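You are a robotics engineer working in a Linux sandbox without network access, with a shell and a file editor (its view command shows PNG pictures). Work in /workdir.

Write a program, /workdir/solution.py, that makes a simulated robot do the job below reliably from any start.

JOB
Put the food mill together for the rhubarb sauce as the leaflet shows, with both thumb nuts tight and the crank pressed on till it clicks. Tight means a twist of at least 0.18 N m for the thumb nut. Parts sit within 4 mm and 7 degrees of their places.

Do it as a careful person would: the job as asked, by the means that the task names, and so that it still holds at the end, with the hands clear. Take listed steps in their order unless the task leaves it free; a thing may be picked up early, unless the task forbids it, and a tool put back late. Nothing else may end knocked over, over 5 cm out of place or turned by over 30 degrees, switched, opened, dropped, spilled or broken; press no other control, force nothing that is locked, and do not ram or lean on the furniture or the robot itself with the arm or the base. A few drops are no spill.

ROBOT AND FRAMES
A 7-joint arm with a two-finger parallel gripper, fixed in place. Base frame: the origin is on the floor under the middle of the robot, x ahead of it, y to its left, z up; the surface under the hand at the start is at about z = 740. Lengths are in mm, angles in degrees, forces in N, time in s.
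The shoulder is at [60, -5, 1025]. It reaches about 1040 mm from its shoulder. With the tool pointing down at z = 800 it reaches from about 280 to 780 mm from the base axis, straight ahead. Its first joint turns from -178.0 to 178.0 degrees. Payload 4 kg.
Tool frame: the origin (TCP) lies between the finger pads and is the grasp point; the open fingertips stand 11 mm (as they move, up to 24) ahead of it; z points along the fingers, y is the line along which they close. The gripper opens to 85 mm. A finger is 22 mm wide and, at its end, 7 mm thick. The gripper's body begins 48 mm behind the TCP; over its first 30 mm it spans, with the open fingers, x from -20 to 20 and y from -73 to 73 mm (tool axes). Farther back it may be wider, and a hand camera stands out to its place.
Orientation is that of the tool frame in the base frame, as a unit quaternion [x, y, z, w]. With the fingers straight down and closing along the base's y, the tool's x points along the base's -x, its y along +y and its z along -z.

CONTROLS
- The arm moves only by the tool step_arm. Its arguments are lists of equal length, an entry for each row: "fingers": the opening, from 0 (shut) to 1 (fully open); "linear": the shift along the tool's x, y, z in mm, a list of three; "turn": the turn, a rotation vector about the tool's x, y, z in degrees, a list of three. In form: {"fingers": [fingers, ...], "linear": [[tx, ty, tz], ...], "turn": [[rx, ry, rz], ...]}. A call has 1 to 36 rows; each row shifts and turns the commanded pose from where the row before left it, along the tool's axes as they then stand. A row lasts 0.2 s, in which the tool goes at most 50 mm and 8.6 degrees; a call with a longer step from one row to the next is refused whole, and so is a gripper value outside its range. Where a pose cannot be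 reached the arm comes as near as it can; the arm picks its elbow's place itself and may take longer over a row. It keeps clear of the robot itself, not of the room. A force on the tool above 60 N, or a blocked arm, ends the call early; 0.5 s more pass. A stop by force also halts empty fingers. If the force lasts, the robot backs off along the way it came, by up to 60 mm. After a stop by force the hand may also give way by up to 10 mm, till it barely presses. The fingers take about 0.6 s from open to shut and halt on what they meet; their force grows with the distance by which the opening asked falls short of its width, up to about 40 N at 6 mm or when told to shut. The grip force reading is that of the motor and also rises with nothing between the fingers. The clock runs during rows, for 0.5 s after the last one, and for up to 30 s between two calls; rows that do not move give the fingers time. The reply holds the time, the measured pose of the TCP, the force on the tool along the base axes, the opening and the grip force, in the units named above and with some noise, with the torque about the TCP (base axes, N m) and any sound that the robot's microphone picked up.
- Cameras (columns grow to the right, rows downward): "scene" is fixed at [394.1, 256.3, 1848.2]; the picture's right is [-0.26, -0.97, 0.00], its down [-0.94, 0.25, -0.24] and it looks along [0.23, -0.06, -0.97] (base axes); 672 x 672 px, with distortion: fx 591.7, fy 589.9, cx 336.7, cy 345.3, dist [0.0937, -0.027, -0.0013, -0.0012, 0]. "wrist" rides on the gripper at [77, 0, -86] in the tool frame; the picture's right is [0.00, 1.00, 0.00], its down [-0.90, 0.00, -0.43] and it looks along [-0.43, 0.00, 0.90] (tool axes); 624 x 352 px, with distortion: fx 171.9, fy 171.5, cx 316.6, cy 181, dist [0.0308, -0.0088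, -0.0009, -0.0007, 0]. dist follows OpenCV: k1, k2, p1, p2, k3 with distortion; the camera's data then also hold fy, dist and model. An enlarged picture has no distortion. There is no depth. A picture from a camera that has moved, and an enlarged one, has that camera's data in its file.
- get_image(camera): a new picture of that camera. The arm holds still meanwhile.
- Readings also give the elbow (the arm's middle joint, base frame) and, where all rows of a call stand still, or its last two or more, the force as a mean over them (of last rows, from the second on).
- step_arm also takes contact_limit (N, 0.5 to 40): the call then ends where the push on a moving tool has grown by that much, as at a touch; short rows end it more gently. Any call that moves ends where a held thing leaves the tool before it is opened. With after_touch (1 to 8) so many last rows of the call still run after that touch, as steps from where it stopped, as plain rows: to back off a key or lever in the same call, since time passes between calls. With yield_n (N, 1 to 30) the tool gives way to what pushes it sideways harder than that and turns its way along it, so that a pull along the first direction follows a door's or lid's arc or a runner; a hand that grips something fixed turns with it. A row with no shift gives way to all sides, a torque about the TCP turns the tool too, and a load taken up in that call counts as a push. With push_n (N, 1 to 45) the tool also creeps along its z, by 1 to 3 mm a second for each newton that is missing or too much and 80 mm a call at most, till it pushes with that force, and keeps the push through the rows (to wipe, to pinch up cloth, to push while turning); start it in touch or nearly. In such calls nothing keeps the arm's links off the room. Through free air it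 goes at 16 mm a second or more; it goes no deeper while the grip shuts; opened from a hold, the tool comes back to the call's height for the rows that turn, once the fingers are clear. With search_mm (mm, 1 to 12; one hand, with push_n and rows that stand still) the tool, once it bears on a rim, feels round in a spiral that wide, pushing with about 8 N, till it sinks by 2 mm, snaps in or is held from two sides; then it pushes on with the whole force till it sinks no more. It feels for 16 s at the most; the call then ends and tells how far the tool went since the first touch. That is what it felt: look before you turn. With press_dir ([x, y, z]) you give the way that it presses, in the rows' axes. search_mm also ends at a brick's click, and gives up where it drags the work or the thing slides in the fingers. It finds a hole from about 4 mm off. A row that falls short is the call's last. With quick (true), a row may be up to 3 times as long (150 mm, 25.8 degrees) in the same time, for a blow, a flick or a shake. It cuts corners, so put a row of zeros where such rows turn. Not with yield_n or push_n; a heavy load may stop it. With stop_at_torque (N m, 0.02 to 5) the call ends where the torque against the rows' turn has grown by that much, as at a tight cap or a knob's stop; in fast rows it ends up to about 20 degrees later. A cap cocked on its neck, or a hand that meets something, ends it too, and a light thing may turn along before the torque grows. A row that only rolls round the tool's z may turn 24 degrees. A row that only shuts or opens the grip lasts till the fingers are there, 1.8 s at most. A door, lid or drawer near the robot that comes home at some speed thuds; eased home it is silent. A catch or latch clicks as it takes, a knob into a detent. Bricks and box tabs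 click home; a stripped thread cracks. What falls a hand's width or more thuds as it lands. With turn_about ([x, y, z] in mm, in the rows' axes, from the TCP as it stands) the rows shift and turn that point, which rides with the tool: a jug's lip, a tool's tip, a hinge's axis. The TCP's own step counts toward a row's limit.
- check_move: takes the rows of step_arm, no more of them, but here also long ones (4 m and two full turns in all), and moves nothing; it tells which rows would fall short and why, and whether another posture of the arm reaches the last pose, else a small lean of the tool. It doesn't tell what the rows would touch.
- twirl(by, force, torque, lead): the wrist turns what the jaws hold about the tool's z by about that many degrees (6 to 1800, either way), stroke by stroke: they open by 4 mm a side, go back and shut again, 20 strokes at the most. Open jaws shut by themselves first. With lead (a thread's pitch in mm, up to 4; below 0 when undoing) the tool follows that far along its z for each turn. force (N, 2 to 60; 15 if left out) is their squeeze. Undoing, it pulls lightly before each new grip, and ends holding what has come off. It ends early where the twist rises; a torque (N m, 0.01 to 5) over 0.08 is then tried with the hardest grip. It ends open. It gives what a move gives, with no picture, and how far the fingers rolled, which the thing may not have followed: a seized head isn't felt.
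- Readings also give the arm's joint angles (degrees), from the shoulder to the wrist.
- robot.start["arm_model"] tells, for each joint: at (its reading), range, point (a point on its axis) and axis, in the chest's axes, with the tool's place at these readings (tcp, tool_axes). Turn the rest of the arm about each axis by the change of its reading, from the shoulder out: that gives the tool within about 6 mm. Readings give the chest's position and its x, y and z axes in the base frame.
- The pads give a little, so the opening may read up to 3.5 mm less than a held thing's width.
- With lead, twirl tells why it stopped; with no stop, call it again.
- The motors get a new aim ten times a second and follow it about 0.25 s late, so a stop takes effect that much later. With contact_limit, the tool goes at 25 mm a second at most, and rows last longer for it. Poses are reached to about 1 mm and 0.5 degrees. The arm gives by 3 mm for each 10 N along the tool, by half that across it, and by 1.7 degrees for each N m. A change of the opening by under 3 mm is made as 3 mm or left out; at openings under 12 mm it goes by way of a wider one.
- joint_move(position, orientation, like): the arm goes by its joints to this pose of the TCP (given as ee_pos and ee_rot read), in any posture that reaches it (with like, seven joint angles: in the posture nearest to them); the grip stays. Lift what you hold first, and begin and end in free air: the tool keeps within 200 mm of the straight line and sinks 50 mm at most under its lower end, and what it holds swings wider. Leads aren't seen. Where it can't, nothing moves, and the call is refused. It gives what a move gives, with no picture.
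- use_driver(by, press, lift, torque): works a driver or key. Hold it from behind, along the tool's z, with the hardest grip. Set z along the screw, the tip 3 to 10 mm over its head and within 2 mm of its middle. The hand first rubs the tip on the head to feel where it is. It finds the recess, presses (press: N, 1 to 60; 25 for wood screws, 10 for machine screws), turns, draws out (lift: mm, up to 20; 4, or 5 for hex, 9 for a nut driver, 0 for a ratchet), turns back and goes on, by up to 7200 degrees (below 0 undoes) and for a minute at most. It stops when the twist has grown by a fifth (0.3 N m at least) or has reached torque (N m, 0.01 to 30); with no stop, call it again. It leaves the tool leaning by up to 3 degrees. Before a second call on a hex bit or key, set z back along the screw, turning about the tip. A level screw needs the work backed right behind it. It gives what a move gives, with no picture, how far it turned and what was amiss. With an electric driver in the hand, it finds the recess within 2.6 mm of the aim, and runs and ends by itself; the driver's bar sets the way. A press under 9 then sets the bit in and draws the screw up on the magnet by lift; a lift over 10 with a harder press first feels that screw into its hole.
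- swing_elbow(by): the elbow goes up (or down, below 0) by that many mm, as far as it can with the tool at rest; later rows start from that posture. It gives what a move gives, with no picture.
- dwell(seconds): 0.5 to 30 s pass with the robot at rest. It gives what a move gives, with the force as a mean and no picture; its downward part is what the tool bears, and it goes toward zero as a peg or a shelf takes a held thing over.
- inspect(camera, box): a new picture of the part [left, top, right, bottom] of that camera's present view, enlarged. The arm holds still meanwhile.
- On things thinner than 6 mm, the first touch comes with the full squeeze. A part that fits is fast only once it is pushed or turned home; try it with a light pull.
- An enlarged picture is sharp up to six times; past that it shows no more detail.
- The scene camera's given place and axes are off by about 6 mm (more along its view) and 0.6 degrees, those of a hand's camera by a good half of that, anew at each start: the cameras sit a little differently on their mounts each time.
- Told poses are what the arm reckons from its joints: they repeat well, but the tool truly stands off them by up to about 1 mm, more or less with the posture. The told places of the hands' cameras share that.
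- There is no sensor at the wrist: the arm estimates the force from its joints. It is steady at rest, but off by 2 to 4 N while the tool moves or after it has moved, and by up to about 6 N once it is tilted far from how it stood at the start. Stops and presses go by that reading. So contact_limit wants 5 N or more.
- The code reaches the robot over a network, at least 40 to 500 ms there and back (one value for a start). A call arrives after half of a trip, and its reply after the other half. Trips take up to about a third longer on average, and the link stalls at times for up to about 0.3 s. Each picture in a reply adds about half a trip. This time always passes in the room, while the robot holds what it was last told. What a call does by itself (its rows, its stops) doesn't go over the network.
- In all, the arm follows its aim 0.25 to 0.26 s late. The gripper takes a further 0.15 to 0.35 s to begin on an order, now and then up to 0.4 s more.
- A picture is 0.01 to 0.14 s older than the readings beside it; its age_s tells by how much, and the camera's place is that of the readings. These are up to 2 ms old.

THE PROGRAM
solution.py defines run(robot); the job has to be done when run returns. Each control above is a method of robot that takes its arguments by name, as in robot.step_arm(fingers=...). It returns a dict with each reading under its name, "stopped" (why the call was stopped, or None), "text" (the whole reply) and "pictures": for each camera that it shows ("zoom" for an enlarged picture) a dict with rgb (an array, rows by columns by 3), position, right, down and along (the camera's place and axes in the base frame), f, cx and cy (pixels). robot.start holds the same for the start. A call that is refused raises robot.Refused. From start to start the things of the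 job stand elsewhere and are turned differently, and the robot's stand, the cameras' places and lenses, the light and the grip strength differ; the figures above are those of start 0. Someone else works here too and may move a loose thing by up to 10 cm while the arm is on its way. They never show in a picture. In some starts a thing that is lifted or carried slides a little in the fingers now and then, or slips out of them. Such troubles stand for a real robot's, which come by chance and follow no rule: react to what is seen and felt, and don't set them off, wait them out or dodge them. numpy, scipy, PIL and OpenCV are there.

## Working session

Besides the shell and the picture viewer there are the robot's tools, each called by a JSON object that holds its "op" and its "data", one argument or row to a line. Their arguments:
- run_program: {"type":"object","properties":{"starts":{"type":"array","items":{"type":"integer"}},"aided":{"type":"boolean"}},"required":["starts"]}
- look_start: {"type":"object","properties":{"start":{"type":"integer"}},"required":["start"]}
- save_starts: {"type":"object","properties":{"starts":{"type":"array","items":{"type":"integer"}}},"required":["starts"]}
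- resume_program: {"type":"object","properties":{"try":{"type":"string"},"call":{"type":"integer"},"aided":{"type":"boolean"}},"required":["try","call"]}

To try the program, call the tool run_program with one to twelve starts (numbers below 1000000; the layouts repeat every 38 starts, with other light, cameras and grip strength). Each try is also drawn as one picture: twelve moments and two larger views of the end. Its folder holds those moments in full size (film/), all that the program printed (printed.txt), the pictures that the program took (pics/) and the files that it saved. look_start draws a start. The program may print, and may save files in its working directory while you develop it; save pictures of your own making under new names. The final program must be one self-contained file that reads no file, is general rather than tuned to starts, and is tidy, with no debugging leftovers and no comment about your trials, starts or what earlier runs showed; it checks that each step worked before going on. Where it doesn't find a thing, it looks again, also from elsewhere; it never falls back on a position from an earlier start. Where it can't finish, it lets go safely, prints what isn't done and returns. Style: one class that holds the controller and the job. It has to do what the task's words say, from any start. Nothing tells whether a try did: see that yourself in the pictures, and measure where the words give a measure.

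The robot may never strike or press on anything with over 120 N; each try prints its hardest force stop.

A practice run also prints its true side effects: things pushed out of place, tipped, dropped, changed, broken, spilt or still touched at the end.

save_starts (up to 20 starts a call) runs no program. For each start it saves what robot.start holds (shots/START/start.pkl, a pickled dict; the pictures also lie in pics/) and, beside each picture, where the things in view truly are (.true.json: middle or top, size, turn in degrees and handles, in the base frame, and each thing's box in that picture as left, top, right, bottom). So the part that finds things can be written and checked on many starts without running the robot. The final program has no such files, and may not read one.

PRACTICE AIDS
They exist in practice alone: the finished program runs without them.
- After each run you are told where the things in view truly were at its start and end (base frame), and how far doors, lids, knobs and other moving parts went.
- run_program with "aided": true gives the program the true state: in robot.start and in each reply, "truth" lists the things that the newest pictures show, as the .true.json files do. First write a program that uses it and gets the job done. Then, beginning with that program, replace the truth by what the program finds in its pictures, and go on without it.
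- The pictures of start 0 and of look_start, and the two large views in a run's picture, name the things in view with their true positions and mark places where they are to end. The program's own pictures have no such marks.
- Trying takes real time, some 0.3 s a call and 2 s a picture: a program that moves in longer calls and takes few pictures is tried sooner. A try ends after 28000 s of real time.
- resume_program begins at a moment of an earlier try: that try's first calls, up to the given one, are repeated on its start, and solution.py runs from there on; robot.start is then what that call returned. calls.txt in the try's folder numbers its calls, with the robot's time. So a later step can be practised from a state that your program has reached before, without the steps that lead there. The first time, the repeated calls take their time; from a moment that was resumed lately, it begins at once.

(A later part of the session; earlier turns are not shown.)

{"op": "run_program", "data": {
  "starts": [38,39,40,41,43,46,47,48],
  "aided": true
}}

```text
start 38: the program ran to its end; ended at 1811 s after 854 calls; force stops 0; side effects: none; picture: runs/016_start38/film.png
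truly, at the start (base frame, mm): mill stand middle [734.0, 162.0, 755.0], turned -92.0 degrees; mill leg middle [526.0, 347.0, 790.0], turned 84.0 degrees; mill leg middle [576.0, 342.0, 790.0], turned 84.0 degrees; mill leg middle [626.0, 337.0, 790.0], turned 84.0 degrees; sauce bowl middle [517.0, 523.0, 771.0], turned 29.0 degrees; mill pan middle [759.0, 547.0, 784.0], turned 53.0 degrees; sieve disc middle [690.0, -50.0, 759.0], turned 91.0 degrees; mill paddle middle [554.0, -12.0, 793.0], turned 118.0 degrees; mill spring middle [608.0, -191.0, 759.0], turned 10.0 degrees; mill bridge middle [780.0, -118.0, 759.0], turned -89.0 degrees; thumb nut middle [604.0, -243.0, 756.0], turned -78.0 degrees; thumb nut middle [744.0, -269.0, 752.0], turned 175.0 degrees; mill crank middle [532.0, -276.0, 757.0], turned -179.0 degrees; mill parts board middle [660.0, -120.0, 750.0], turned -89.0 degrees
truly, at the end (base frame, mm): mill stand middle [734.0, 162.0, 755.0], turned -92.0 degrees; mill leg middle [697.0, 102.0, 794.0], turned -160.0 degrees; mill leg middle [701.0, 223.0, 794.0], turned -154.0 degrees; sauce bowl middle [734.0, 162.0, 775.0], turned 86.0 degrees; mill pan middle [730.0, 170.0, 861.0], turned 29.0 degrees; sieve disc middle [736.0, 163.0, 840.0], turned -172.0 degrees; mill paddle middle [736.0, 163.0, 878.0], turned -151.0 degrees; mill spring middle [737.0, 163.0, 871.0], turned 91.0 degrees; mill bridge middle [735.0, 163.0, 886.0], turned 29.0 degrees; thumb nut middle [636.0, -199.0, 756.0], turned -114.0 degrees; thumb nut middle [744.0, -269.0, 752.0], turned 175.0 degrees; mill crank middle [532.0, -276.0, 757.0], turned -179.0 degrees
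426 Setback: no way to take hold of the thumb nut
511 Setback: no way to take hold of the thumb nut
596 Setback: no way to take hold of the thumb nut
681 Setback: no way to take hold of the thumb nut
766 Setback: no way to take hold of the thumb nut
851 Setback: no way to take hold of the thumb nut
854 Not done: thumb nut, thumb nut, crank

start 39: the program ran to its end; ended at 836 s after 400 calls; force stops 0; side effects: none; picture: runs/016_start39/film.png
truly, at the start (base frame, mm): mill stand middle [624.0, 215.0, 755.0], turned 95.0 degrees; mill leg middle [544.0, 389.0, 790.0], turned 95.0 degrees; mill leg middle [594.0, 393.0, 790.0], turned 95.0 degrees; mill leg middle [644.0, 398.0, 790.0], turned 95.0 degrees; sauce bowl middle [524.0, 546.0, 771.0], turned 170.0 degrees; mill pan middle [713.0, 589.0, 784.0], turned 11.0 degrees; sieve disc middle [681.0, -218.0, 758.0], turned -178.0 degrees; mill paddle middle [515.0, 61.0, 793.0], turned 0.0 degrees; mill spring middle [569.0, -201.0, 759.0], turned -95.0 degrees; mill bridge middle [770.0, -70.0, 759.0], turned -90.0 degrees; thumb nut middle [610.0, -193.0, 756.0], turned -108.0 degrees; thumb nut middle [585.0, -141.0, 756.0], turned -119.0 degrees; mill crank middle [484.0, -101.0, 756.0], turned 89.0 degrees
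truly, at the end (base frame, mm): mill stand middle [624.0, 215.0, 755.0], turned 95.0 degrees; mill leg middle [555.0, 209.0, 794.0], turned 10.0 degrees; mill leg middle [654.0, 279.0, 794.0], turned -71.0 degrees; sauce bowl middle [625.0, 216.0, 775.0], turned 80.0 degrees; mill pan middle [616.0, 215.0, 861.0], turned 95.0 degrees; sieve disc middle [625.0, 214.0, 840.0], turned 95.0 degrees; mill paddle middle [625.0, 215.0, 878.0], turned 95.0 degrees; mill spring middle [625.0, 214.0, 871.0], turned 176.0 degrees; mill bridge middle [626.0, 216.0, 886.0], turned -85.0 degrees; thumb nut middle [610.0, -193.0, 756.0], turned -108.0 degrees; thumb nut middle [581.0, -182.0, 755.0], turned 112.0 degrees; mill crank middle [484.0, -101.0, 756.0], turned 89.0 degrees
346 Setback: stopped in row 4: the held thing left the tool; the commanded pose is now the mea
369 Setback: no way to take hold of the thumb nut
376 Setback: no way to take hold of the thumb nut
383 Setback: no way to take hold of the thumb nut
390 Setback: no way to take hold of the thumb nut
397 Setback: no way to take hold of the thumb nut
400 Not done: thumb nut, thumb nut, crank

start 40: the program ran to its end; ended at 1398 s after 836 calls; force stops 0; side effects: none; picture: runs/016_start40/film.png
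truly, at the start (base frame, mm): mill stand middle [692.0, 153.0, 755.0], turned -166.0 degrees; mill leg middle [543.0, 373.0, 790.0], turned 86.0 degrees; mill leg middle [592.0, 370.0, 790.0], turned 86.0 degrees; mill leg middle [642.0, 367.0, 790.0], turned 86.0 degrees; sauce bowl middle [531.0, 518.0, 771.0], turned -89.0 degrees; mill pan middle [709.0, 544.0, 784.0], turned -157.0 degrees; sieve disc middle [680.0, -50.0, 759.0], turned 90.0 degrees; mill paddle middle [531.0, -23.0, 793.0], turned -13.0 degrees; mill spring middle [467.0, -125.0, 749.0], turned -99.0 degrees; mill bridge middle [770.0, -120.0, 759.0], turned -90.0 degrees; thumb nut middle [538.0, -268.0, 748.0], turned 121.0 degrees; thumb nut middle [562.0, -189.0, 756.0], turned -13.0 degrees; mill crank middle [672.0, -231.0, 760.0], turned -107.0 degrees
truly, at the end (base frame, mm): mill stand middle [692.0, 153.0, 755.0], turned -166.0 degrees; mill leg middle [710.0, 85.0, 794.0], turned -18.0 degrees; mill leg middle [625.0, 172.0, 794.0], turned -6.0 degrees; mill leg middle [743.0, 201.0, 794.0], turned -37.0 degrees; sauce bowl middle [690.0, 153.0, 775.0], turned 143.0 degrees; mill pan middle [695.0, 144.0, 861.0], turned -166.0 degrees; sieve disc middle [692.0, 153.0, 840.0], turned 13.0 degrees; mill paddle middle [692.0, 154.0, 877.0], turned 13.0 degrees; mill spring middle [692.0, 154.0, 871.0], turned 11.0 degrees; mill bridge middle [693.0, 153.0, 886.0], turned 13.0 degrees; thumb nut middle [538.0, -268.0, 748.0], turned 121.0 degrees; thumb nut middle [621.0, 135.0, 898.0], turned -165.0 degrees; mill crank middle [672.0, -231.0, 760.0], turned -107.0 degrees
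519 Setback: the thumb nut is not down on the bridge
685 Setback: the thumb nut does not come tight
790 Setback: no way to take hold of the thumb nut
797 Setback: no way to take hold of the thumb nut
804 Setback: no way to take hold of the thumb nut
815 Setback: the thumb nut is no longer where it was
826 Setback: the thumb nut is no longer where it was
833 Setback: no way to take hold of the thumb nut
836 Not done: thumb nut, crank

start 41: the program ran to its end; ended at 597 s after 212 calls; force stops 0; side effects: none; picture: runs/016_start41/film.png
truly, at the start (base frame, mm): mill stand middle [630.0, 151.0, 755.0], turned 3.0 degrees; mill leg middle [454.0, 320.0, 790.0], turned 87.0 degrees; mill leg middle [504.0, 317.0, 790.0], turned 87.0 degrees; mill leg middle [554.0, 314.0, 790.0], turned 87.0 degrees; sauce bowl middle [464.0, 485.0, 771.0], turned -16.0 degrees; mill pan middle [666.0, 495.0, 784.0], turned 133.0 degrees; sieve disc middle [580.0, -50.0, 759.0], turned 90.0 degrees; mill paddle middle [415.0, -33.0, 793.0], turned -7.0 degrees; mill spring middle [635.0, -241.0, 759.0], turned -173.0 degrees; mill bridge middle [670.0, -120.0, 759.0], turned -90.0 degrees; thumb nut middle [620.0, -150.0, 756.0], turned 131.0 degrees; thumb nut middle [386.0, -112.0, 749.0], turned 176.0 degrees; mill crank middle [501.0, -145.0, 760.0], turned -51.0 degrees; mill parts board middle [550.0, -120.0, 750.0], turned -90.0 degrees
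truly, at the end (base frame, mm): mill stand middle [630.0, 151.0, 755.0], turned 3.0 degrees; mill leg middle [454.0, 320.0, 790.0], turned 87.0 degrees; mill leg middle [504.0, 317.0, 790.0], turned 87.0 degrees; mill leg middle [554.0, 314.0, 790.0], turned 87.0 degrees; sauce bowl middle [464.0, 485.0, 771.0], turned -16.0 degrees; mill pan middle [666.0, 495.0, 784.0], turned 133.0 degrees; sieve disc middle [580.0, -50.0, 759.0], turned 90.0 degrees; mill paddle middle [415.0, -33.0, 793.0], turned -7.0 degrees; mill spring middle [635.0, -241.0, 759.0], turned -173.0 degrees; mill bridge middle [670.0, -120.0, 759.0], turned -90.0 degrees; thumb nut middle [620.0, -150.0, 756.0], turned 131.0 degrees; thumb nut middle [386.0, -112.0, 749.0], turned 176.0 degrees; mill crank middle [501.0, -145.0, 760.0], turned -51.0 degrees
34 Setback: the views of the sieve disc do not agree
69 Setback: the views of the sieve disc do not agree
104 Setback: the views of the sieve disc do not agree
139 Setback: the views of the sieve disc do not agree
174 Setback: the views of the sieve disc do not agree
209 Setback: the views of the sieve disc do not agree
212 Not done: bowl, leg, leg, leg, pan, sieve disc, paddle, spring, bridge, thumb nut, thumb n

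start 43: the program ran to its end; ended at 2029 s after 1185 calls; force stops 0; side effects: none; picture: runs/016_start43/film.png
truly, at the start (base frame, mm): mill stand middle [546.0, 133.0, 755.0], turned -9.0 degrees; mill leg middle [458.0, 318.0, 790.0], turned 98.0 degrees; mill leg middle [508.0, 325.0, 790.0], turned 98.0 degrees; mill leg middle [557.0, 331.0, 790.0], turned 98.0 degrees; sauce bowl middle [427.0, 454.0, 771.0], turned 117.0 degrees; mill pan middle [660.0, 540.0, 784.0], turned -144.0 degrees; sieve disc middle [552.0, -35.0, 759.0], turned 168.0 degrees; mill paddle middle [385.0, -70.0, 788.0], turned 17.0 degrees; mill spring middle [413.0, -205.0, 759.0], turned -41.0 degrees; mill bridge middle [684.0, -121.0, 759.0], turned -89.0 degrees; thumb nut middle [534.0, -267.0, 751.0], turned -120.0 degrees; thumb nut middle [591.0, -113.0, 756.0], turned -68.0 degrees; mill crank middle [611.0, -275.0, 751.0], turned 17.0 degrees; mill parts board middle [564.0, -124.0, 750.0], turned -89.0 degrees
truly, at the end (base frame, mm): mill stand middle [546.0, 133.0, 755.0], turned -9.0 degrees; mill leg middle [560.0, 203.0, 795.0], turned 27.0 degrees; mill leg middle [481.0, 111.0, 795.0], turned -10.0 degrees; sauce bowl middle [546.0, 133.0, 775.0], turned -101.0 degrees; mill pan middle [540.0, 133.0, 861.0], turned 107.0 degrees; sieve disc middle [548.0, 135.0, 841.0], turned 64.0 degrees; mill paddle middle [548.0, 135.0, 878.0], turned 105.0 degrees; mill spring middle [549.0, 134.0, 871.0], turned -14.0 degrees; mill bridge middle [549.0, 134.0, 887.0], turned -73.0 degrees; thumb nut middle [570.0, 64.0, 897.0], turned -36.0 degrees; thumb nut middle [527.0, 206.0, 898.0], turned -55.0 degrees; mill crank middle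 [611.0, -275.0, 751.0], turned 17.0 degrees
454 Setback: the thumb nut is not down on the bridge
540 Setback: the thumb nut is not down on the bridge
659 Setback: the thumb nut does not come tight
684 Setback: the thumb nut cannot be turned
1146 Setback: no way to take hold of the crank
1153 Setback: no way to take hold of the crank
1160 Setback: no way to take hold of the crank
1167 Setback: no way to take hold of the crank
1174 Setback: no way to take hold of the crank
1181 Setback: no way to take hold of the crank
1185 Not done: crank

start 46: the program ran to its end; ended at 1385 s after 690 calls; force stops 0; side effects: none; picture: runs/016_start46/film.png
truly, at the start (base frame, mm): mill stand middle [714.0, 97.0, 755.0], turned -163.0 degrees; mill leg middle [534.0, 273.0, 790.0], turned 89.0 degrees; mill leg middle [584.0, 273.0, 790.0], turned 89.0 degrees; mill leg middle [634.0, 272.0, 790.0], turned 89.0 degrees; sauce bowl middle [540.0, 362.0, 771.0], turned 67.0 degrees; mill pan middle [754.0, 448.0, 784.0], turned 155.0 degrees; sieve disc middle [680.0, -100.0, 759.0], turned 90.0 degrees; mill paddle middle [542.0, -81.0, 793.0], turned -171.0 degrees; mill spring middle [713.0, -183.0, 759.0], turned -80.0 degrees; mill bridge middle [770.0, -170.0, 759.0], turned -90.0 degrees; thumb nut middle [722.0, -301.0, 756.0], turned 88.0 degrees; thumb nut middle [650.0, -314.0, 749.0], turned 35.0 degrees; mill crank middle [631.0, -194.0, 760.0], turned 38.0 degrees; mill parts board middle [650.0, -170.0, 750.0], turned -90.0 degrees
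truly, at the end (base frame, mm): mill stand middle [713.0, 97.0, 755.0], turned -163.0 degrees; mill leg middle [645.0, 113.0, 794.0], turned -32.0 degrees; mill leg middle [734.0, 30.0, 794.0], turned -15.0 degrees; mill leg middle [761.0, 148.0, 794.0], turned -34.0 degrees; sauce bowl middle [714.0, 96.0, 775.0], turned 16.0 degrees; mill pan middle [705.0, 99.0, 861.0], turned 77.0 degrees; sieve disc middle [712.0, 97.0, 840.0], turned -7.0 degrees; mill paddle middle [713.0, 97.0, 877.0], turned -100.0 degrees; mill spring middle [712.0, 98.0, 871.0], turned 178.0 degrees; mill bridge middle [713.0, 98.0, 886.0], turned -103.0 degrees; thumb nut middle [722.0, -301.0, 756.0], turned 88.0 degrees; thumb nut middle [730.0, 169.0, 897.0], turned 158.0 degrees; mill crank middle [631.0, -194.0, 760.0], turned 38.0 degrees
494 Setback: the thumb nut cannot be turned
538 Setback: the thumb nut cannot be turned
583 Setback: the thumb nut cannot be turned
615 Setback: the thumb nut cannot be turned
660 Setback: the thumb nut cannot be turned
686 Setback: the thumb nut cannot be turned
690 Not done: thumb nut, thumb nut, crank

start 47: the program ran to its end; ended at 2852 s after 1666 calls; force stops 0; side effects: none; picture: runs/016_start47/film.png
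truly, at the start (base frame, mm): mill stand middle [516.0, 94.0, 755.0], turned 83.0 degrees; mill leg middle [408.0, 306.0, 790.0], turned 96.0 degrees; mill leg middle [458.0, 311.0, 790.0], turned 96.0 degrees; mill leg middle [508.0, 317.0, 790.0], turned 96.0 degrees; sauce bowl middle [377.0, 490.0, 771.0], turned 79.0 degrees; mill pan middle [597.0, 441.0, 784.0], turned -167.0 degrees; sieve disc middle [533.0, -195.0, 759.0], turned 104.0 degrees; mill paddle middle [363.0, -89.0, 793.0], turned 94.0 degrees; mill spring middle [340.0, -295.0, 749.0], turned -89.0 degrees; mill bridge middle [636.0, -189.0, 759.0], turned -89.0 degrees; thumb nut middle [354.0, -211.0, 751.0], turned -33.0 degrees; thumb nut middle [419.0, -230.0, 756.0], turned 155.0 degrees; mill crank middle [568.0, -302.0, 759.0], turned 139.0 degrees; mill pan board middle [507.0, 417.0, 751.0], turned -84.0 degrees
truly, at the end (base frame, mm): mill stand middle [515.0, 106.0, 755.0], turned 81.0 degrees; mill leg middle [445.0, 113.0, 795.0], turned 14.0 degrees; mill leg middle [540.0, 40.0, 794.0], turned 9.0 degrees; sauce bowl middle [513.0, 104.0, 775.0], turned -118.0 degrees; mill pan middle [493.0, 177.0, 823.0], turned 140.0 degrees; sieve disc middle [499.0, 169.0, 803.0], turned 66.0 degrees; mill paddle middle [501.0, 193.0, 831.0], turned 154.0 degrees; mill spring middle [501.0, 190.0, 826.0], turned 29.0 degrees; mill bridge middle [501.0, 198.0, 839.0], turned -41.0 degrees; thumb nut middle [551.0, 164.0, 882.0], turned -31.0 degrees; thumb nut middle [451.0, 248.0, 811.0], turned 143.0 degrees; mill crank middle [546.0, -274.0, 759.0], turned 147.0 degrees
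355 Setback: the bridge did not go in
365 Setback: the bridge did not go in
526 Setback: the thumb nut does not come tight
599 Setback: the thumb nut is not down on the bridge
737 Setback: the thumb nut does not come tight
1056 Setback: the thumb nut is not down on the bridge
1168 Setback: the thumb nut does not come tight
1280 Setback: the thumb nut does not come tight
1372 Setback: the held thing left the tool; the commanded pose is now the measured one
1465 Setback: the crank is not where it seems to be
1538 Setback: the crank is not where it seems to be
1550 Setback: the crank is no longer where it was
1626 Setback: the crank is not where it seems to be
1662 Setback: the crank is no longer where it was
1666 Not done: crank

start 48: the program ran to its end; ended at 1656 s after 785 calls; force stops 0; side effects: none; picture: runs/016_start48/film.png
truly, at the start (base frame, mm): mill stand middle [703.0, 201.0, 755.0], turned -75.0 degrees; mill leg middle [540.0, 406.0, 790.0], turned 89.0 degrees; mill leg middle [590.0, 405.0, 790.0], turned 89.0 degrees; mill leg middle [640.0, 404.0, 790.0], turned 89.0 degrees; sauce bowl middle [502.0, 553.0, 771.0], turned -60.0 degrees; mill pan middle [734.0, 525.0, 784.0], turned 78.0 degrees; sieve disc middle [640.0, -65.0, 759.0], turned 177.0 degrees; mill paddle middle [507.0, 4.0, 793.0], turned -156.0 degrees; mill spring middle [645.0, -187.0, 759.0], turned 94.0 degrees; mill bridge middle [775.0, -68.0, 759.0], turned -89.0 degrees; thumb nut middle [669.0, 49.0, 755.0], turned -52.0 degrees; thumb nut middle [581.0, -200.0, 756.0], turned -133.0 degrees; mill crank middle [593.0, 23.0, 760.0], turned -93.0 degrees; mill parts board middle [655.0, -72.0, 750.0], turned -89.0 degrees
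truly, at the end (base frame, mm): mill stand middle [703.0, 201.0, 755.0], turned -75.0 degrees; mill leg middle [654.0, 250.0, 794.0], turned -139.0 degrees; mill leg middle [685.0, 133.0, 794.0], turned -7.0 degrees; sauce bowl middle [703.0, 200.0, 775.0], turned -135.0 degrees; mill pan middle [697.0, 206.0, 861.0], turned 44.0 degrees; sieve disc middle [704.0, 200.0, 840.0], turned 90.0 degrees; mill paddle middle [704.0, 200.0, 878.0], turned -136.0 degrees; mill spring middle [705.0, 200.0, 871.0], turned -22.0 degrees; mill bridge middle [703.0, 200.0, 886.0], turned 45.0 degrees; thumb nut middle [695.0, -104.0, 755.0], turned -28.0 degrees; thumb nut middle [581.0, -200.0, 756.0], turned -133.0 degrees; mill crank middle [593.0, 23.0, 760.0], turned -93.0 degrees
422 Setback: no way to take hold of the thumb nut
507 Setback: no way to take hold of the thumb nut
592 Setback: no way to take hold of the thumb nut
677 Setback: no way to take hold of the thumb nut
756 Setback: the held thing left the tool; the commanded pose is now the measured one
782 Setback: no way to take hold of the thumb nut
785 Not done: thumb nut, thumb nut, crank
```

```bash
cd /workdir; for s in 43 47; do grep '^==' runs/016_start$s/log.txt | tail -1; done; grep -E 'stroke [0-9]|Setback|measure thumb' runs/016_start43/log.txt | sed 's/stroke //; s/took //; s/\.0,/,/g; s/\.0)/)/g' | cut -c1-170 | head -70
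```

```text
== begin 11 crank call 1175 rt 2506 cpu 171
== begin 11 crank call 1627 rt 3469 cpu 328
@339 measure thumb nut share 0.86 at [ 590.8 -112.7  755.8] tilt 1.5 yaw -3.4 moved [2.2 1.3]  err [-0.2  0.3 -0.2] ttilt 0 tyaw -68
@366 measure thumb nut share 0.90 at [519.8 203.3 903.2] tilt 2.4 yaw -175.2 moved [0.7 2.4]  err [-0.2  0.3  0.2] ttilt 0 tyaw -149
@376 120 21 -0.09  s0.10/-0.1 d0.09/0.0 s0.06/0.0 d0.08/0.0
@382 110 21 -0.07  s0.07/-0.2 d0.07/0.0 s0.06/0.0 d0.07/0.0
@388 100 21 -0.17  s0.15/-0.0 d0.15/0.0 s0.13/0.0 d0.13/0.0
@394 120 21 -0.00  s0.11/0.0 d0.08/0.0 s0.08/0.0 d0.08/0.0
@401 110 21 0.35 [(886, -69), (902, 12)] s0.02/-0.2 d0.02/0.0 s0.03/0.0 d0.01/0.0
@411 10 0 -0.33  s0.01/-0.1 d0.02/-0.0 d0.03/-0.0 d0.02/-0.0 s0.02/0.0 d0.02/0.0 d0.01/0.0 d0.01/0.0
@422 13 0 0.52 [(886, -70), (901, -11)] s0.09/0.3 d0.07/0.3 d0.07/0.3 d0.07/0.3 s0.06/0.0 d0.06/0.0 d0.07/0.0 d0.06/0.0
@430 14 0 0.02  s0.04/-0.1 d0.02/0.0 d0.03/0.0 s0.01/0.0 d0.02/0.0 d0.01/0.0
@438 17 0 -0.20  s-0.02/0.4 d-0.03/0.5 d-0.02/0.5 s-0.04/0.0 d-0.04/0.0 d-0.04/0.0
@447 20 0 0.10 [(886, -70), (901, -63)] s0.04/0.0 d0.03/0.0 d0.04/0.0 s0.03/0.0 d0.02/0.0 d0.03/0.0
@454 measure thumb nut share 0.90 at [519.6 204.  901.7] tilt 2.4 yaw 3.4 moved [5.5 2.4]  err [-0.4  1.   0.7] ttilt 0 tyaw -63
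Setback: the thumb nut is not down on the bridge
@465 120 21 0.02  s0.06/-0.1 d0.05/0.0 s0.05/0.0 d0.05/0.0
@471 110 21 -0.05  s0.04/-0.0 d0.04/0.0 s0.03/0.0 d0.04/0.0
@477 100 21 -0.04  s0.12/0.4 d0.09/0.0 s0.09/0.0 d0.08/0.0
@484 120 21 0.09 [(886, -70), (900, -153)] s0.11/-0.2 d0.11/0.0 s0.09/0.0 d0.08/0.0
@490 110 21 -0.04  s0.12/-0.2 d0.11/0.0 s0.09/0.0 d0.10/0.0
@497 100 21 0.35 [(886, -70), (899, -2)] s0.03/-0.3 d0.03/0.0 s0.03/0.0 d0.03/0.0
@508 10 0 0.29 [(886, -70), (899, -12)] s0.11/0.4 d0.11/0.5 d0.10/0.5 d0.10/0.5 s0.11/0.0 d0.11/0.0 d0.11/0.0 d0.11/0.0
@517 14 0 0.14 [(886, -70), (899, -26)] s0.08/0.0 d0.07/0.0 d0.08/0.0 s0.07/0.0 d0.07/0.0 d0.06/0.0
@525 17 0 -0.01  s0.17/-0.1 d0.16/0.0 d0.16/0.0 s0.17/0.0 d0.17/0.0 d0.18/0.0
@533 20 0 -0.06  s0.15/-0.1 d0.13/0.0 d0.13/0.0 s0.13/0.0 d0.14/0.0 d0.15/0.0
@540 measure thumb nut share 0.89 at [519.6 203.6 899.2] tilt 3.0 yaw 3.5 moved [3. 3.]  err [-0.4  0.6  0.2] ttilt 0 tyaw -60
Setback: the thumb nut is not down on the bridge
@552 120 21 0.09 [(886, -70), (899, -179)] s0.17/-0.2 d0.18/0.0 s0.17/0.0 d0.16/0.0
@559 110 21 0.21 [(886, -70), (899, 71)] s0.17/-0.3 d0.16/0.0 s0.15/0.0 d0.16/0.0
@569 10 0 0.02  s0.26/-0.1 d0.26/0.0 d0.26/0.0 d0.27/0.0 s0.25/0.0 d0.25/0.0 d0.24/0.0 d0.25/0.0
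@579 13 0 -0.11  s0.11/0.0 d0.11/0.0 d0.11/0.0 d0.11/0.0 s0.09/0.0 d0.11/0.0 d0.10/0.0 d0.10/0.0
@589 16 0 -0.04  s0.08/-0.1 d0.06/0.0 d0.06/0.0 d0.05/0.0 s0.04/0.0 d0.06/0.0 d0.05/0.0 d0.05/0.0
@599 19 0 -0.04  s0.06/-0.1 d0.07/0.0 d0.08/0.0 d0.07/0.0 s0.06/0.0 d0.06/0.0 d0.06/0.0 d0.07/0.0
@609 22 0 0.05  s0.14/-0.1 d0.15/0.0 d0.15/0.0 d0.15/0.0 s0.13/0.0 d0.13/0.0 d0.13/0.0 d0.13/0.0
@619 25 0 0.01  s0.01/-0.1 d0.00/0.0 d-0.01/0.0 d0.00/0.0 s0.00/0.0 d0.01/0.0 d-0.01/0.0 d-0.01/0.0
@629 28 0 -0.36  s0.09/-0.1 d0.08/0.0 d0.09/0.0 d0.08/0.0 s0.07/0.0 d0.08/0.0 d0.07/0.0 d0.08/0.0
@639 31 0 -0.06  s0.21/-0.1 d0.20/0.0 d0.20/0.0 d0.21/0.0 s0.20/0.0 d0.21/0.0 d0.22/0.0 d0.21/0.0
@649 34 0 -0.08  s0.15/0.0 d0.14/0.0 d0.14/0.0 d0.15/0.0 s0.15/0.0 d0.14/0.0 d0.15/0.0 d0.14/0.0
@659 37 0 0.01  s0.20/-0.1 d0.20/0.0 d0.21/0.0 d0.21/0.0 s0.20/0.0 d0.20/0.0 d0.20/0.0 d0.19/0.0
Setback: the thumb nut does not come tight
@670 120 21 0.04  s0.13/0.3 d0.12/0.5 s0.10/0.0 d0.11/0.0
@676 110 21 -0.13  s0.28/0.2 d0.25/0.2 s0.14/0.0 d0.14/0.0
@682 100 21 -2.41  s0.24/0.5 d0.20/0.5 s0.05/0.0 d0.04/0.0
Setback: the thumb nut cannot be turned
@697 120 21 -0.23  s0.21/0.0 d0.19/0.0 s0.06/0.0 d0.06/0.0
@703 110 21 -1.13  s0.38/0.7 d0.33/0.6 s0.10/0.0 d0.12/0.0
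@709 100 21 -0.04  s0.11/0.0 d0.09/0.0 s0.07/0.0 d0.07/0.0
@715 120 21 -0.34  s0.19/0.0 d0.17/0.0 s0.02/0.0 d0.03/0.0
@721 110 21 -0.96  s0.34/0.6 d0.27/0.5 s0.10/0.0 d0.10/0.0
@727 100 21 0.05  s0.08/0.0 d0.07/0.0 s0.05/0.0 d0.05/0.0
@733 120 21 -1.17  s0.32/0.2 d0.31/0.0 s0.20/0.0 d0.19/0.0
@739 110 21 -0.22  s0.32/0.6 d0.28/0.6 s0.12/0.0 d0.11/0.0
@745 100 21 -0.05  s0.11/0.0 d0.12/0.0 s0.10/0.0 d0.09/0.0
@751 120 21 -0.97  s0.39/0.6 d0.35/0.6 s0.18/0.0 d0.17/0.0
@757 110 21 -1.13  s0.42/0.6 d0.38/0.4 s0.20/0.0 d0.20/0.0
@764 100 21 0.23 [(886, -69), (897, -49)] s0.10/0.0 d0.10/0.0 s0.09/0.0 d0.08/0.0
@774 10 0 -0.02  s0.22/0.0 d0.21/0.0 d0.21/0.0 d0.20/0.0 s0.17/0.0 d0.18/0.0 d0.17/0.0 d0.17/0.0
@784 13 0 0.03  s0.09/-0.1 d0.11/0.0 d0.11/0.0 d0.11/0.0 s0.09/0.0 d0.10/0.0 d0.09/0.0 d0.09/0.0
@794 16 0 -1.44  s0.27/0.2 d0.23/0.1 d0.20/0.0 d0.18/0.0 s0.11/0.0 d0.12/0.0 d0.11/0.0 d0.11/0.0
@805 19 0 0.50 [(886, -69), (897, -51)] s0.41/0.9 d0.33/0.8 d0.30/0.7 d0.29/0.5 s0.14/0.0 d0.15/0.0 d0.15/0.0 d0.15/0.0
@813 14 0 0.04  s0.07/-0.4 d0.11/-0.1 d0.11/0.0 s0.09/0.0 d0.09/0.0 d0.09/0.0
@822 17 0 0.78 [(887, -72), (897, -55)] s0.31/0.2 d0.29/0.4 d0.29/0.4 s0.20/0.0 d0.20/0.0 d0.21/0.0
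@830 20 0 -1.43  s0.47/0.6 d0.41/0.6 d0.36/0.6 s0.14/0.0 d0.16/0.0 d0.15/0.0
@837 measure thumb nut share 0.88 at [520.  202.3 897.7] tilt 1.4 yaw -0.3 moved [1.8 1.4]  err [-0.   0.3  0.7] ttilt 0 tyaw -52
@843 measure thumb nut share 0.89 at [ 534.1 -266.   751. ] tilt 49.1 yaw -1.5 moved [9.3 5.1]  err [0.1 1.  0. ] ttilt 48 tyaw -120
@866 measure thumb nut share 0.84 at [455.1 438.8 755.8] tilt 1.0 yaw -4.0 moved [1.1 1. ]  err [ 0.1  0.8 -0.2] ttilt 0 tyaw -31
@893 measure thumb nut share 0.88 at [572.8  64.9 903.3] tilt 1.9 yaw 173.1 moved [0.9 1.9]  err [0.8 0.9 0.3] ttilt 0 tyaw -119
@903 120 21 0.04  s0.28/-0.3 d0.28/0.0 s0.28/0.0 d0.27/0.0
@909 110 21 -0.25  s0.15/-0.2 d0.15/0.0 s0.13/-0.0 d0.14/0.0
@915 100 21 0.04  s0.07/-0.1 d0.07/0.0 s0.07/0.0 d0.07/0.0
@921 120 21 0.05  s0.13/0.0 d0.14/0.0 s0.12/0.0 d0.12/0.0
```

```bash
cd /workdir && grep -B3 'cannot be turned' runs/016_start46/log.txt | cut -c1-220 | head -12;  grep -B2 'cannot be turned' runs/016_start43/log.txt | cut -c1-220; echo; awk '/== begin 8/{f=1} /== begin 9/{f=0} f' runs/016_start47/log.txt | cut -c1-180
```

```text
@492 stroke 120 21 took -64.72  s0.00/-0.1 d0.00/-0.1 s-0.08/0.0 d-0.08/0.0
  #493 set_fingers t937 p[715.9,162.7,917.8] F[3.7,-3.8,2.7] w24.4 g17.5 q[8,54,-4,45,-6,76,66]
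  #494 twist t938 p[713.1,164.2,916.7] F[1.1,-2.1,1.6] w30.0 g2.1 q[16,49,9,56,-11,66,22] stopped in row 6: the held thing left the tool; the commanded pose is 
Setback: the thumb nut cannot be turned
--
@536 stroke 100 21 took -16.86  s0.01/0.2 d0.03/0.3 s-0.10/0.0 d-0.10/0.0
  #537 set_fingers t1029 p[724.2,166.4,917.2] F[0.7,-2.2,0.7] w24.8 g18.5 q[9,56,-1,42,-8,78,66]
  #538 twist t1034 p[721.8,171.6,916.9] F[0.4,-0.2,2.2] w30.4 g1.9 q[28,57,32,43,-18,79,-54] stopped in row 15: the held thing left the tool; the commanded pose is
Setback: the thumb nut cannot be turned
--
@581 stroke 100 21 took -17.19  s0.01/-0.0 d-0.05/-0.0 s-0.06/-0.0 d-0.06/0.0
  #582 set_fingers t1131 p[724.3,166.0,916.9] F[-0.5,-0.1,1.0] w25.6 g19.5 q[9,56,-2,42,-8,78,66]
  #683 set_fingers t1158 p[519.8,203.7,917.8] F[-0.7,-1.9,2.6] w24.0 g17.7 q[22,33,-2,86,1,61,5]
  #684 twist t1162 p[519.2,202.7,917.2] F[1.3,-3.6,0.3] w25.6 g12.1 q[41,34,29,87,-18,64,-99] stopped in row 15: the held thing left the tool; the commanded pose is
Setback: the thumb nut cannot be turned

== begin 8 bridge call 330 rt 711 cpu 90
  #331 travel t653 p[500.6,152.8,990.6] F[-0.2,-2.0,-3.0] w30.2 g0.1 q[19,24,-1,86,0,70,-53]
  #332 travel t656 p[558.1,-177.8,919.8] F[0.3,0.1,1.8] w30.2 g0.0 q[-20,36,-1,80,0,64,-44]
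  #335 travel t661 p[613.4,-113.4,920.7] F[1.2,-0.7,0.7] w30.2 g0.1 q[-12,40,0,71,0,69,-6]
@337 measure bridge share 0.92 at [ 636.  -188.1  758.5] tilt 4.1 yaw 90.9 moved [0.6 3.8]  err [-0.   0.9 -0.5] ttilt 0 tyaw -89
  #338 set_fingers t664 p[613.3,-113.5,920.8] F[1.3,-0.8,0.7] w35.6 g0.0 q[-12,40,0,71,0,69,-6]
  #339 travel t671 p[632.2,-188.2,821.3] F[0.4,-2.6,-2.3] w35.6 g0.1 q[-20,49,-2,74,0,53,110]
  #342 take t675 p[635.0,-187.6,775.9] F[0.9,-2.2,-0.4] w35.6 g0.1 q[-20,53,-2,75,0,48,110] cont=9
  #343 set_fingers t677 p[635.0,-187.6,775.8] F[0.6,-1.8,-0.3] w22.3 g43.6 q[-20,53,-2,75,0,48,110]
@343 pre bridge share 0.97 at [ 635.8 -188.4  758.5] tilt 4.1 yaw 90.9 moved [0.4 0. ]  err [-0.2  0.6 -0.5] ttilt 0 tyaw -89
  #344 rise t678 p[635.4,-187.7,807.4] F[0.2,-0.9,-1.6] w22.3 g43.5 q[-20,50,-2,74,0,52,109]
@345 hold bridge share 0.85 at [ 636.7 -188.5  790.1] tilt 4.1 yaw 91.3 moved [0.1 0.4]  err [-0.3  0.5 -0.9] ttilt 0 tyaw -89
   in hand vs plan [-0.82  0.02  0.36 -0.06  0.14 -0.36] pitch 0 bite 7 lean 4
  #346 travel t683 p[516.1,96.4,990.7] F[2.0,-0.2,-1.7] w22.0 g43.9 q[11,24,-1,86,0,70,71]
  #347 travel t684 p[516.1,96.7,962.6] F[-0.3,-2.2,-0.6] w22.0 g43.6 q[11,26,-1,89,0,65,70]
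@349 mill pan share 0.82 at [515.7  96.2 861.6] tilt 0.0 yaw 82.8 moved [0.8 0. ]  err [-1.3  1.4  0.6] ttilt 0 tyaw 83
@350 hold bridge share 0.87 at [515.8  95.8 944.9] tilt 1.6 yaw 82.7 moved [0.5 1.7]  err [-0.2 -0.2 -1.1] ttilt 2 tyaw -97
   in hand vs plan [-0.83  0.    0.9  -0.05 -1.62 -0.04] pitch 0 bite 7 lean 0
  #351 insert t688 p[516.0,96.4,957.3] F[0.6,-0.9,-0.4] w22.0 g44.1 q[10,26,-2,90,-1,64,72]
  #352 insert t689 p[515.9,96.5,949.0] F[0.3,-2.7,0.3] w22.0 g43.4 q[10,26,-2,91,-1,62,72] cont=8
  #353 insert t696 p[516.9,97.8,917.5] F[-1.6,-0.9,-0.8] w22.0 g43.9 q[10,28,-2,94,0,57,71] cont=7 stopped in row 32: the force on the tool changed by as much as was ask
  #354 insert t714 p[519.4,98.0,917.6] F[0.1,-1.7,8.1] w22.0 g44.3 q[9,28,-3,94,0,57,70] push=9 sear=3 the tool went since the first touch: [2.4, 0.0, 0.2]
  #355 insert t715 p[519.9,98.1,917.4] F[-2.1,-2.6,3.0] w22.0 g43.3 q[9,29,-3,93,0,58,71] cont=7 stopped in row 5: the force on the tool changed by as much as was aske
Setback: the bridge did not go in
  #356 rise t718 p[518.7,96.8,965.1] F[-0.6,0.1,-2.9] w22.0 g44.0 q[8,26,-3,89,0,65,71]
== begin 8 bridge call 356 rt 813 cpu 93
  #357 travel t719 p[516.0,97.2,963.3] F[0.4,-0.9,-0.6] w22.0 g44.3 q[11,25,0,90,-2,64,73]
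@359 mill pan share 0.82 at [515.7  96.6 861.6] tilt 0.0 yaw 82.9 moved [0.4 0.1]  err [-1.3  1.7  0.6] ttilt 0 tyaw 83
@360 hold bridge share 0.83 at [516.   96.4 945.4] tilt 0.8 yaw 82.9 moved [0.1 0.8]  err [-0.  -0.6 -0.6] ttilt 1 tyaw -97
   in hand vs plan [-0.84 -0.01  0.87 -0.05 -2.41 -0.07] pitch 0 bite 7 lean 2
  #361 insert t722 p[516.1,96.5,957.3] F[0.4,-2.7,0.2] w22.0 g43.4 q[10,25,0,91,-2,63,74]
  #362 insert t724 p[516.1,96.7,948.8] F[-1.2,-0.8,0.7] w22.0 g43.8 q[10,26,0,92,-2,62,74] cont=8
  #363 insert t726 p[516.6,97.3,943.6] F[-0.4,-1.9,0.4] w22.0 g44.2 q[10,26,0,92,-2,61,74] cont=7 stopped in row 10: the force on the tool changed by as much as was ask
  #364 insert t744 p[518.6,97.3,943.6] F[-1.8,-2.2,7.1] w22.0 g43.7 q[9,26,-2,92,-2,60,72] push=9 sear=3 the tool went since the first touch: [1.7, -0.1, 0.1]
  #365 insert t745 p[519.4,97.6,943.6] F[-0.1,-1.0,1.7] w22.0 g44.1 q[9,27,-2,91,-2,61,73] cont=7 stopped in row 4: the force on the tool changed by as much as was aske
Setback: the bridge did not go in
  #366 rise t748 p[518.2,96.3,975.1] F[-0.1,-0.3,-2.9] w22.0 g43.6 q[9,25,-2,88,-2,66,73]
== begin 8 bridge call 366 rt 876 cpu 94
  #367 travel t749 p[515.3,96.5,962.3] F[-0.1,-0.8,-0.6] w22.0 g44.0 q[10,25,0,90,-2,64,74]
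@369 mill pan share 0.80 at [515.9  96.5 861.6] tilt 0.0 yaw 82.5 moved [0.3 0.4]  err [-1.   1.7  0.6] ttilt 0 tyaw 83
@370 hold bridge share 0.85 at [515.3  96.2 944.9] tilt 0.3 yaw 82.9 moved [0.1 0.1]  err [ 0.3  0.2 -1.1] ttilt 1 tyaw -97
   in hand vs plan [-0.83 -0.03  0.75 -0.04 -2.47  0.07] pitch 0 bite 7 lean 2
  #371 insert t752 p[516.3,96.1,955.6] F[0.6,-0.9,-0.6] w22.0 g44.0 q[10,25,0,91,-3,63,74]
  #372 insert t754 p[516.3,96.2,948.5] F[0.6,-2.2,0.5] w22.0 g44.3 q[10,26,0,92,-3,62,74] cont=8
  #373 insert t762 p[515.7,95.0,905.1] F[0.5,-2.4,-1.0] w22.0 g43.8 q[10,29,0,96,-3,55,74] cont=7
  #374 insert t763 p[515.9,94.7,903.6] F[0.5,-0.9,0.5] w22.0 g43.9 q[10,29,0,96,-2,54,74] cont=7 stopped in row 4: the force on the tool changed by as much as was aske
  #375 set_fingers t765 p[515.9,94.6,903.5] F[1.5,-1.6,-0.1] w34.6 g0.1 q[10,29,0,96,-3,54,74]
  #376 rise t767 p[515.4,94.6,960.0] F[0.4,-1.5,-1.6] w34.6 g0.0 q[9,25,-1,91,-2,63,73]
  #377 travel t769 p[546.1,23.6,1047.9] F[-2.0,-0.8,-0.7] w34.6 g0.0 q[2,25,0,75,0,81,54]
  ~379 truth new mill bridge [516.0, 95.0, 886.0] -98.0 0
  #380 travel t774 p[462.2,38.6,1047.3] F[1.3,-2.9,-0.8] w34.6 g0.0 q[2,14,-4,90,1,76,96]
@382 measure bridge share 0.83 at [516.1  94.9 885.7] tilt 2.0 yaw 82.1 moved [1.6 2.1]  err [ 0.1 -0.1 -0.3] ttilt 0 tyaw -98
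```

```bash
cd /workdir && awk '/== begin 11/{f=1} f' runs/016_start47/log.txt | cut -c1-200 | head -48; grep -E 'truth new (mill pan|mill stand)' runs/016_start47/log.txt
```

```text
== begin 11 crank call 1335 rt 2836 cpu 152
  #1336 travel t2279 p[505.4,-320.4,873.8] F[0.5,-0.3,1.5] w37.1 g0.1 q[-36,41,1,79,0,60,6]
  #1339 travel t2284 p[488.4,-253.6,853.5] F[-2.0,-2.9,0.2] w37.1 g0.0 q[-32,30,-2,109,2,26,43]
@1341 measure crank share 0.82 at [ 568.1 -301.8  759.3] tilt 80.9 yaw 138.3 moved [3.  0.5]  err [0.1 0.2 0.3] ttilt 81 tyaw 139
  #1342 set_fingers t2292 p[488.6,-253.9,853.4] F[-1.8,-3.0,0.2] w34.6 g0.1 q[-32,30,-2,109,2,26,43]
  #1343 travel t2296 p[579.9,-250.4,839.2] F[0.0,-1.9,0.4] w34.6 g0.0 q[-9,59,1,59,31,81,46]
  #1344 travel t2298 p[579.7,-250.5,812.7] F[0.1,-0.1,1.0] w34.6 g0.0 q[-9,61,1,60,31,79,45]
  #1347 take t2302 p[562.7,-270.8,775.8] F[-0.8,-3.2,0.7] w34.6 g0.2 q[-11,63,2,64,32,73,44] cont=9
  #1348 set_fingers t2304 p[563.0,-270.6,776.2] F[-0.2,-2.8,1.0] w21.2 g43.8 q[-11,63,2,64,32,73,44]
@1348 pre crank share 0.83 at [ 567.8 -301.2  759.3] tilt 80.9 yaw 138.3 moved [0.7 0. ]  err [-0.2  0.8  0.3] ttilt 81 tyaw 139
  #1349 rise t2306 p[563.3,-270.9,808.4] F[-0.6,-0.3,0.1] w21.2 g43.7 q[-11,60,2,64,32,75,45]
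@1350 hold crank share 0.79 at [ 567.2 -301.5  791.2] tilt 81.4 yaw 137.9 moved [1.2 0.8]  err [0.2 0.5 0.2] ttilt 81 tyaw 139
   in hand vs plan [ 0.21  0.06  0.82 -0.19 -0.54  0.53] pitch 45 bite 3 lean 36
  #1351 travel t2317 p[544.1,-269.8,821.8] F[-0.7,-0.8,0.4] w20.2 g43.6 q[-8,63,3,62,36,84,-133]
@1353 hold crank share 0.80 at [ 517.2 -267.8  799.2] tilt 1.2 yaw -40.3 moved [0.3 1.1]  err [1.2 1.2 1.2] ttilt 3 tyaw -40
   in hand vs plan [ 0.22  0.06  0.99 -0.2   0.41  1.17] pitch 45 bite 3 lean 46
  #1354 set_down t2321 p[544.4,-269.7,792.5] F[-0.9,-1.4,1.0] w20.2 g43.6 q[-8,65,3,62,36,81,-134] cont=8
  #1355 set_down t2322 p[544.4,-269.9,790.4] F[-1.7,0.2,5.5] w20.2 g43.8 q[-8,65,3,62,36,80,-134] cont=6
  #1356 set_fingers t2325 p[544.6,-269.8,790.3] F[-1.4,0.1,0.9] w33.5 g0.2 q[-8,65,3,62,36,81,-134]
  #1357 rise t2326 p[544.0,-269.2,827.2] F[-0.4,-1.7,-2.0] w33.5 g0.1 q[-8,62,3,62,35,83,-131]
  #1358 travel t2329 p[548.6,-211.6,885.5] F[-0.1,0.2,1.0] w33.5 g0.0 q[-25,38,-2,82,1,59,-143]
  ~1360 truth new mill crank [517.0, -269.0, 764.0] -40.0 0
  #1361 travel t2334 p[580.8,-253.4,885.2] F[0.6,-1.9,-0.3] w33.5 g0.1 q[-27,45,-2,70,2,66,-95]
@1363 measure crank share 0.81 at [ 517.3 -268.   764.3] tilt 3.1 yaw -40.3 moved [3.2 3. ]  err [0.3 1.  0.3] ttilt 0 tyaw -40
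  #1364 set_fingers t2338 p[580.9,-253.2,885.6] F[0.7,-2.0,-0.2] w33.5 g0.0 q[-27,44,-2,70,2,66,-95]
  #1365 travel t2342 p[500.0,-251.1,819.0] F[1.1,-1.4,0.6] w33.5 g0.0 q[-28,40,1,94,3,44,-34]
  #1368 take t2346 p[500.4,-252.7,773.5] F[-0.6,-1.7,0.8] w33.5 g0.1 q[-28,45,1,95,2,38,-34] cont=9
  #1369 set_fingers t2348 p[501.0,-253.3,774.1] F[1.0,-1.9,0.9] w21.6 g43.5 q[-28,44,1,96,2,38,-34]
@1369 pre crank share 0.79 at [ 517.  -267.7  764.3] tilt 3.1 yaw -40.3 moved [0.4 0. ]  err [0.  1.3 0.3] ttilt 0 tyaw -40
  #1370 rise t2349 p[500.5,-252.7,806.4] F[-0.3,-1.7,-3.6] w21.6 g43.7 q[-28,41,1,94,2,42,-33]
@1371 hold crank share 0.80 at [ 516.9 -268.4  797.4] tilt 1.2 yaw -42.7 moved [1.  3.1]  err [-0.1 -0.4  0.4] ttilt 2 tyaw -43
   in hand vs plan [ 0.24 -0.06 -1.13  0.33 -1.86  2.39] pitch 0 bite 7 lean 3
  #1372 travel t2352 p[500.6,-252.6,891.1] F[-2.2,-0.2,-1.0] w0.0 g34.9 q[-28,34,2,90,2,54,-32] stopped: the held thing left the tool; the commanded pose is now the m
Setback: the held thing left the tool; the commanded pose is now the measured one
  #1373 rise t2354 p[501.5,-252.9,923.3] F[-0.2,-1.8,-1.4] w0.0 g34.8 q[-28,32,2,87,2,59,-32]
  #1374 travel t2360 p[39.3,340.1,1059.9] F[1.4,-1.9,-0.1] w0.0 g35.4 q[87,5,-7,99,1,76,1]
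  ~1376 truth new mill stand [515.0, 106.0, 755.0] 81.0 0
  ~1376 truth new mill leg [446.0, 117.0, 794.0] -8.0 0
  ~1376 truth new mill leg [539.0, 40.0, 794.0] 17.0 0
  ~1376 truth new mill leg [559.0, 160.0, 794.0] -9.0 0
  ~1376 truth new sauce bowl [515.0, 108.0, 775.0] -120.0 0
  ~1376 truth new mill pan [506.0, 107.0, 861.0] 81.0 0
  ~1376 truth new sieve disc [515.0, 104.0, 840.0] 17.0 0
  ~1376 truth new mill paddle [515.0, 104.0, 877.0] 93.0 0
  ~1376 truth new mill spring [515.0, 103.0, 871.0] -12.0 0
  ~1376 truth new mill bridge [514.0, 105.0, 886.0] -99.0 0
  ~1376 truth new thumb nut [503.0, 33.0, 897.0] -89.0 0
  ~1376 truth new thumb nut [526.0, 179.0, 897.0] 84.0 0
  ~208 truth new mill pan [508.0, 96.0, 861.0] 83.0 0
  ~1376 truth new mill stand [515.0, 106.0, 755.0] 81.0 0
  ~1376 truth new mill pan [506.0, 107.0, 861.0] 81.0 0
  ~1426 truth new mill pan [496.0, 181.0, 825.0] 139.0 46
```

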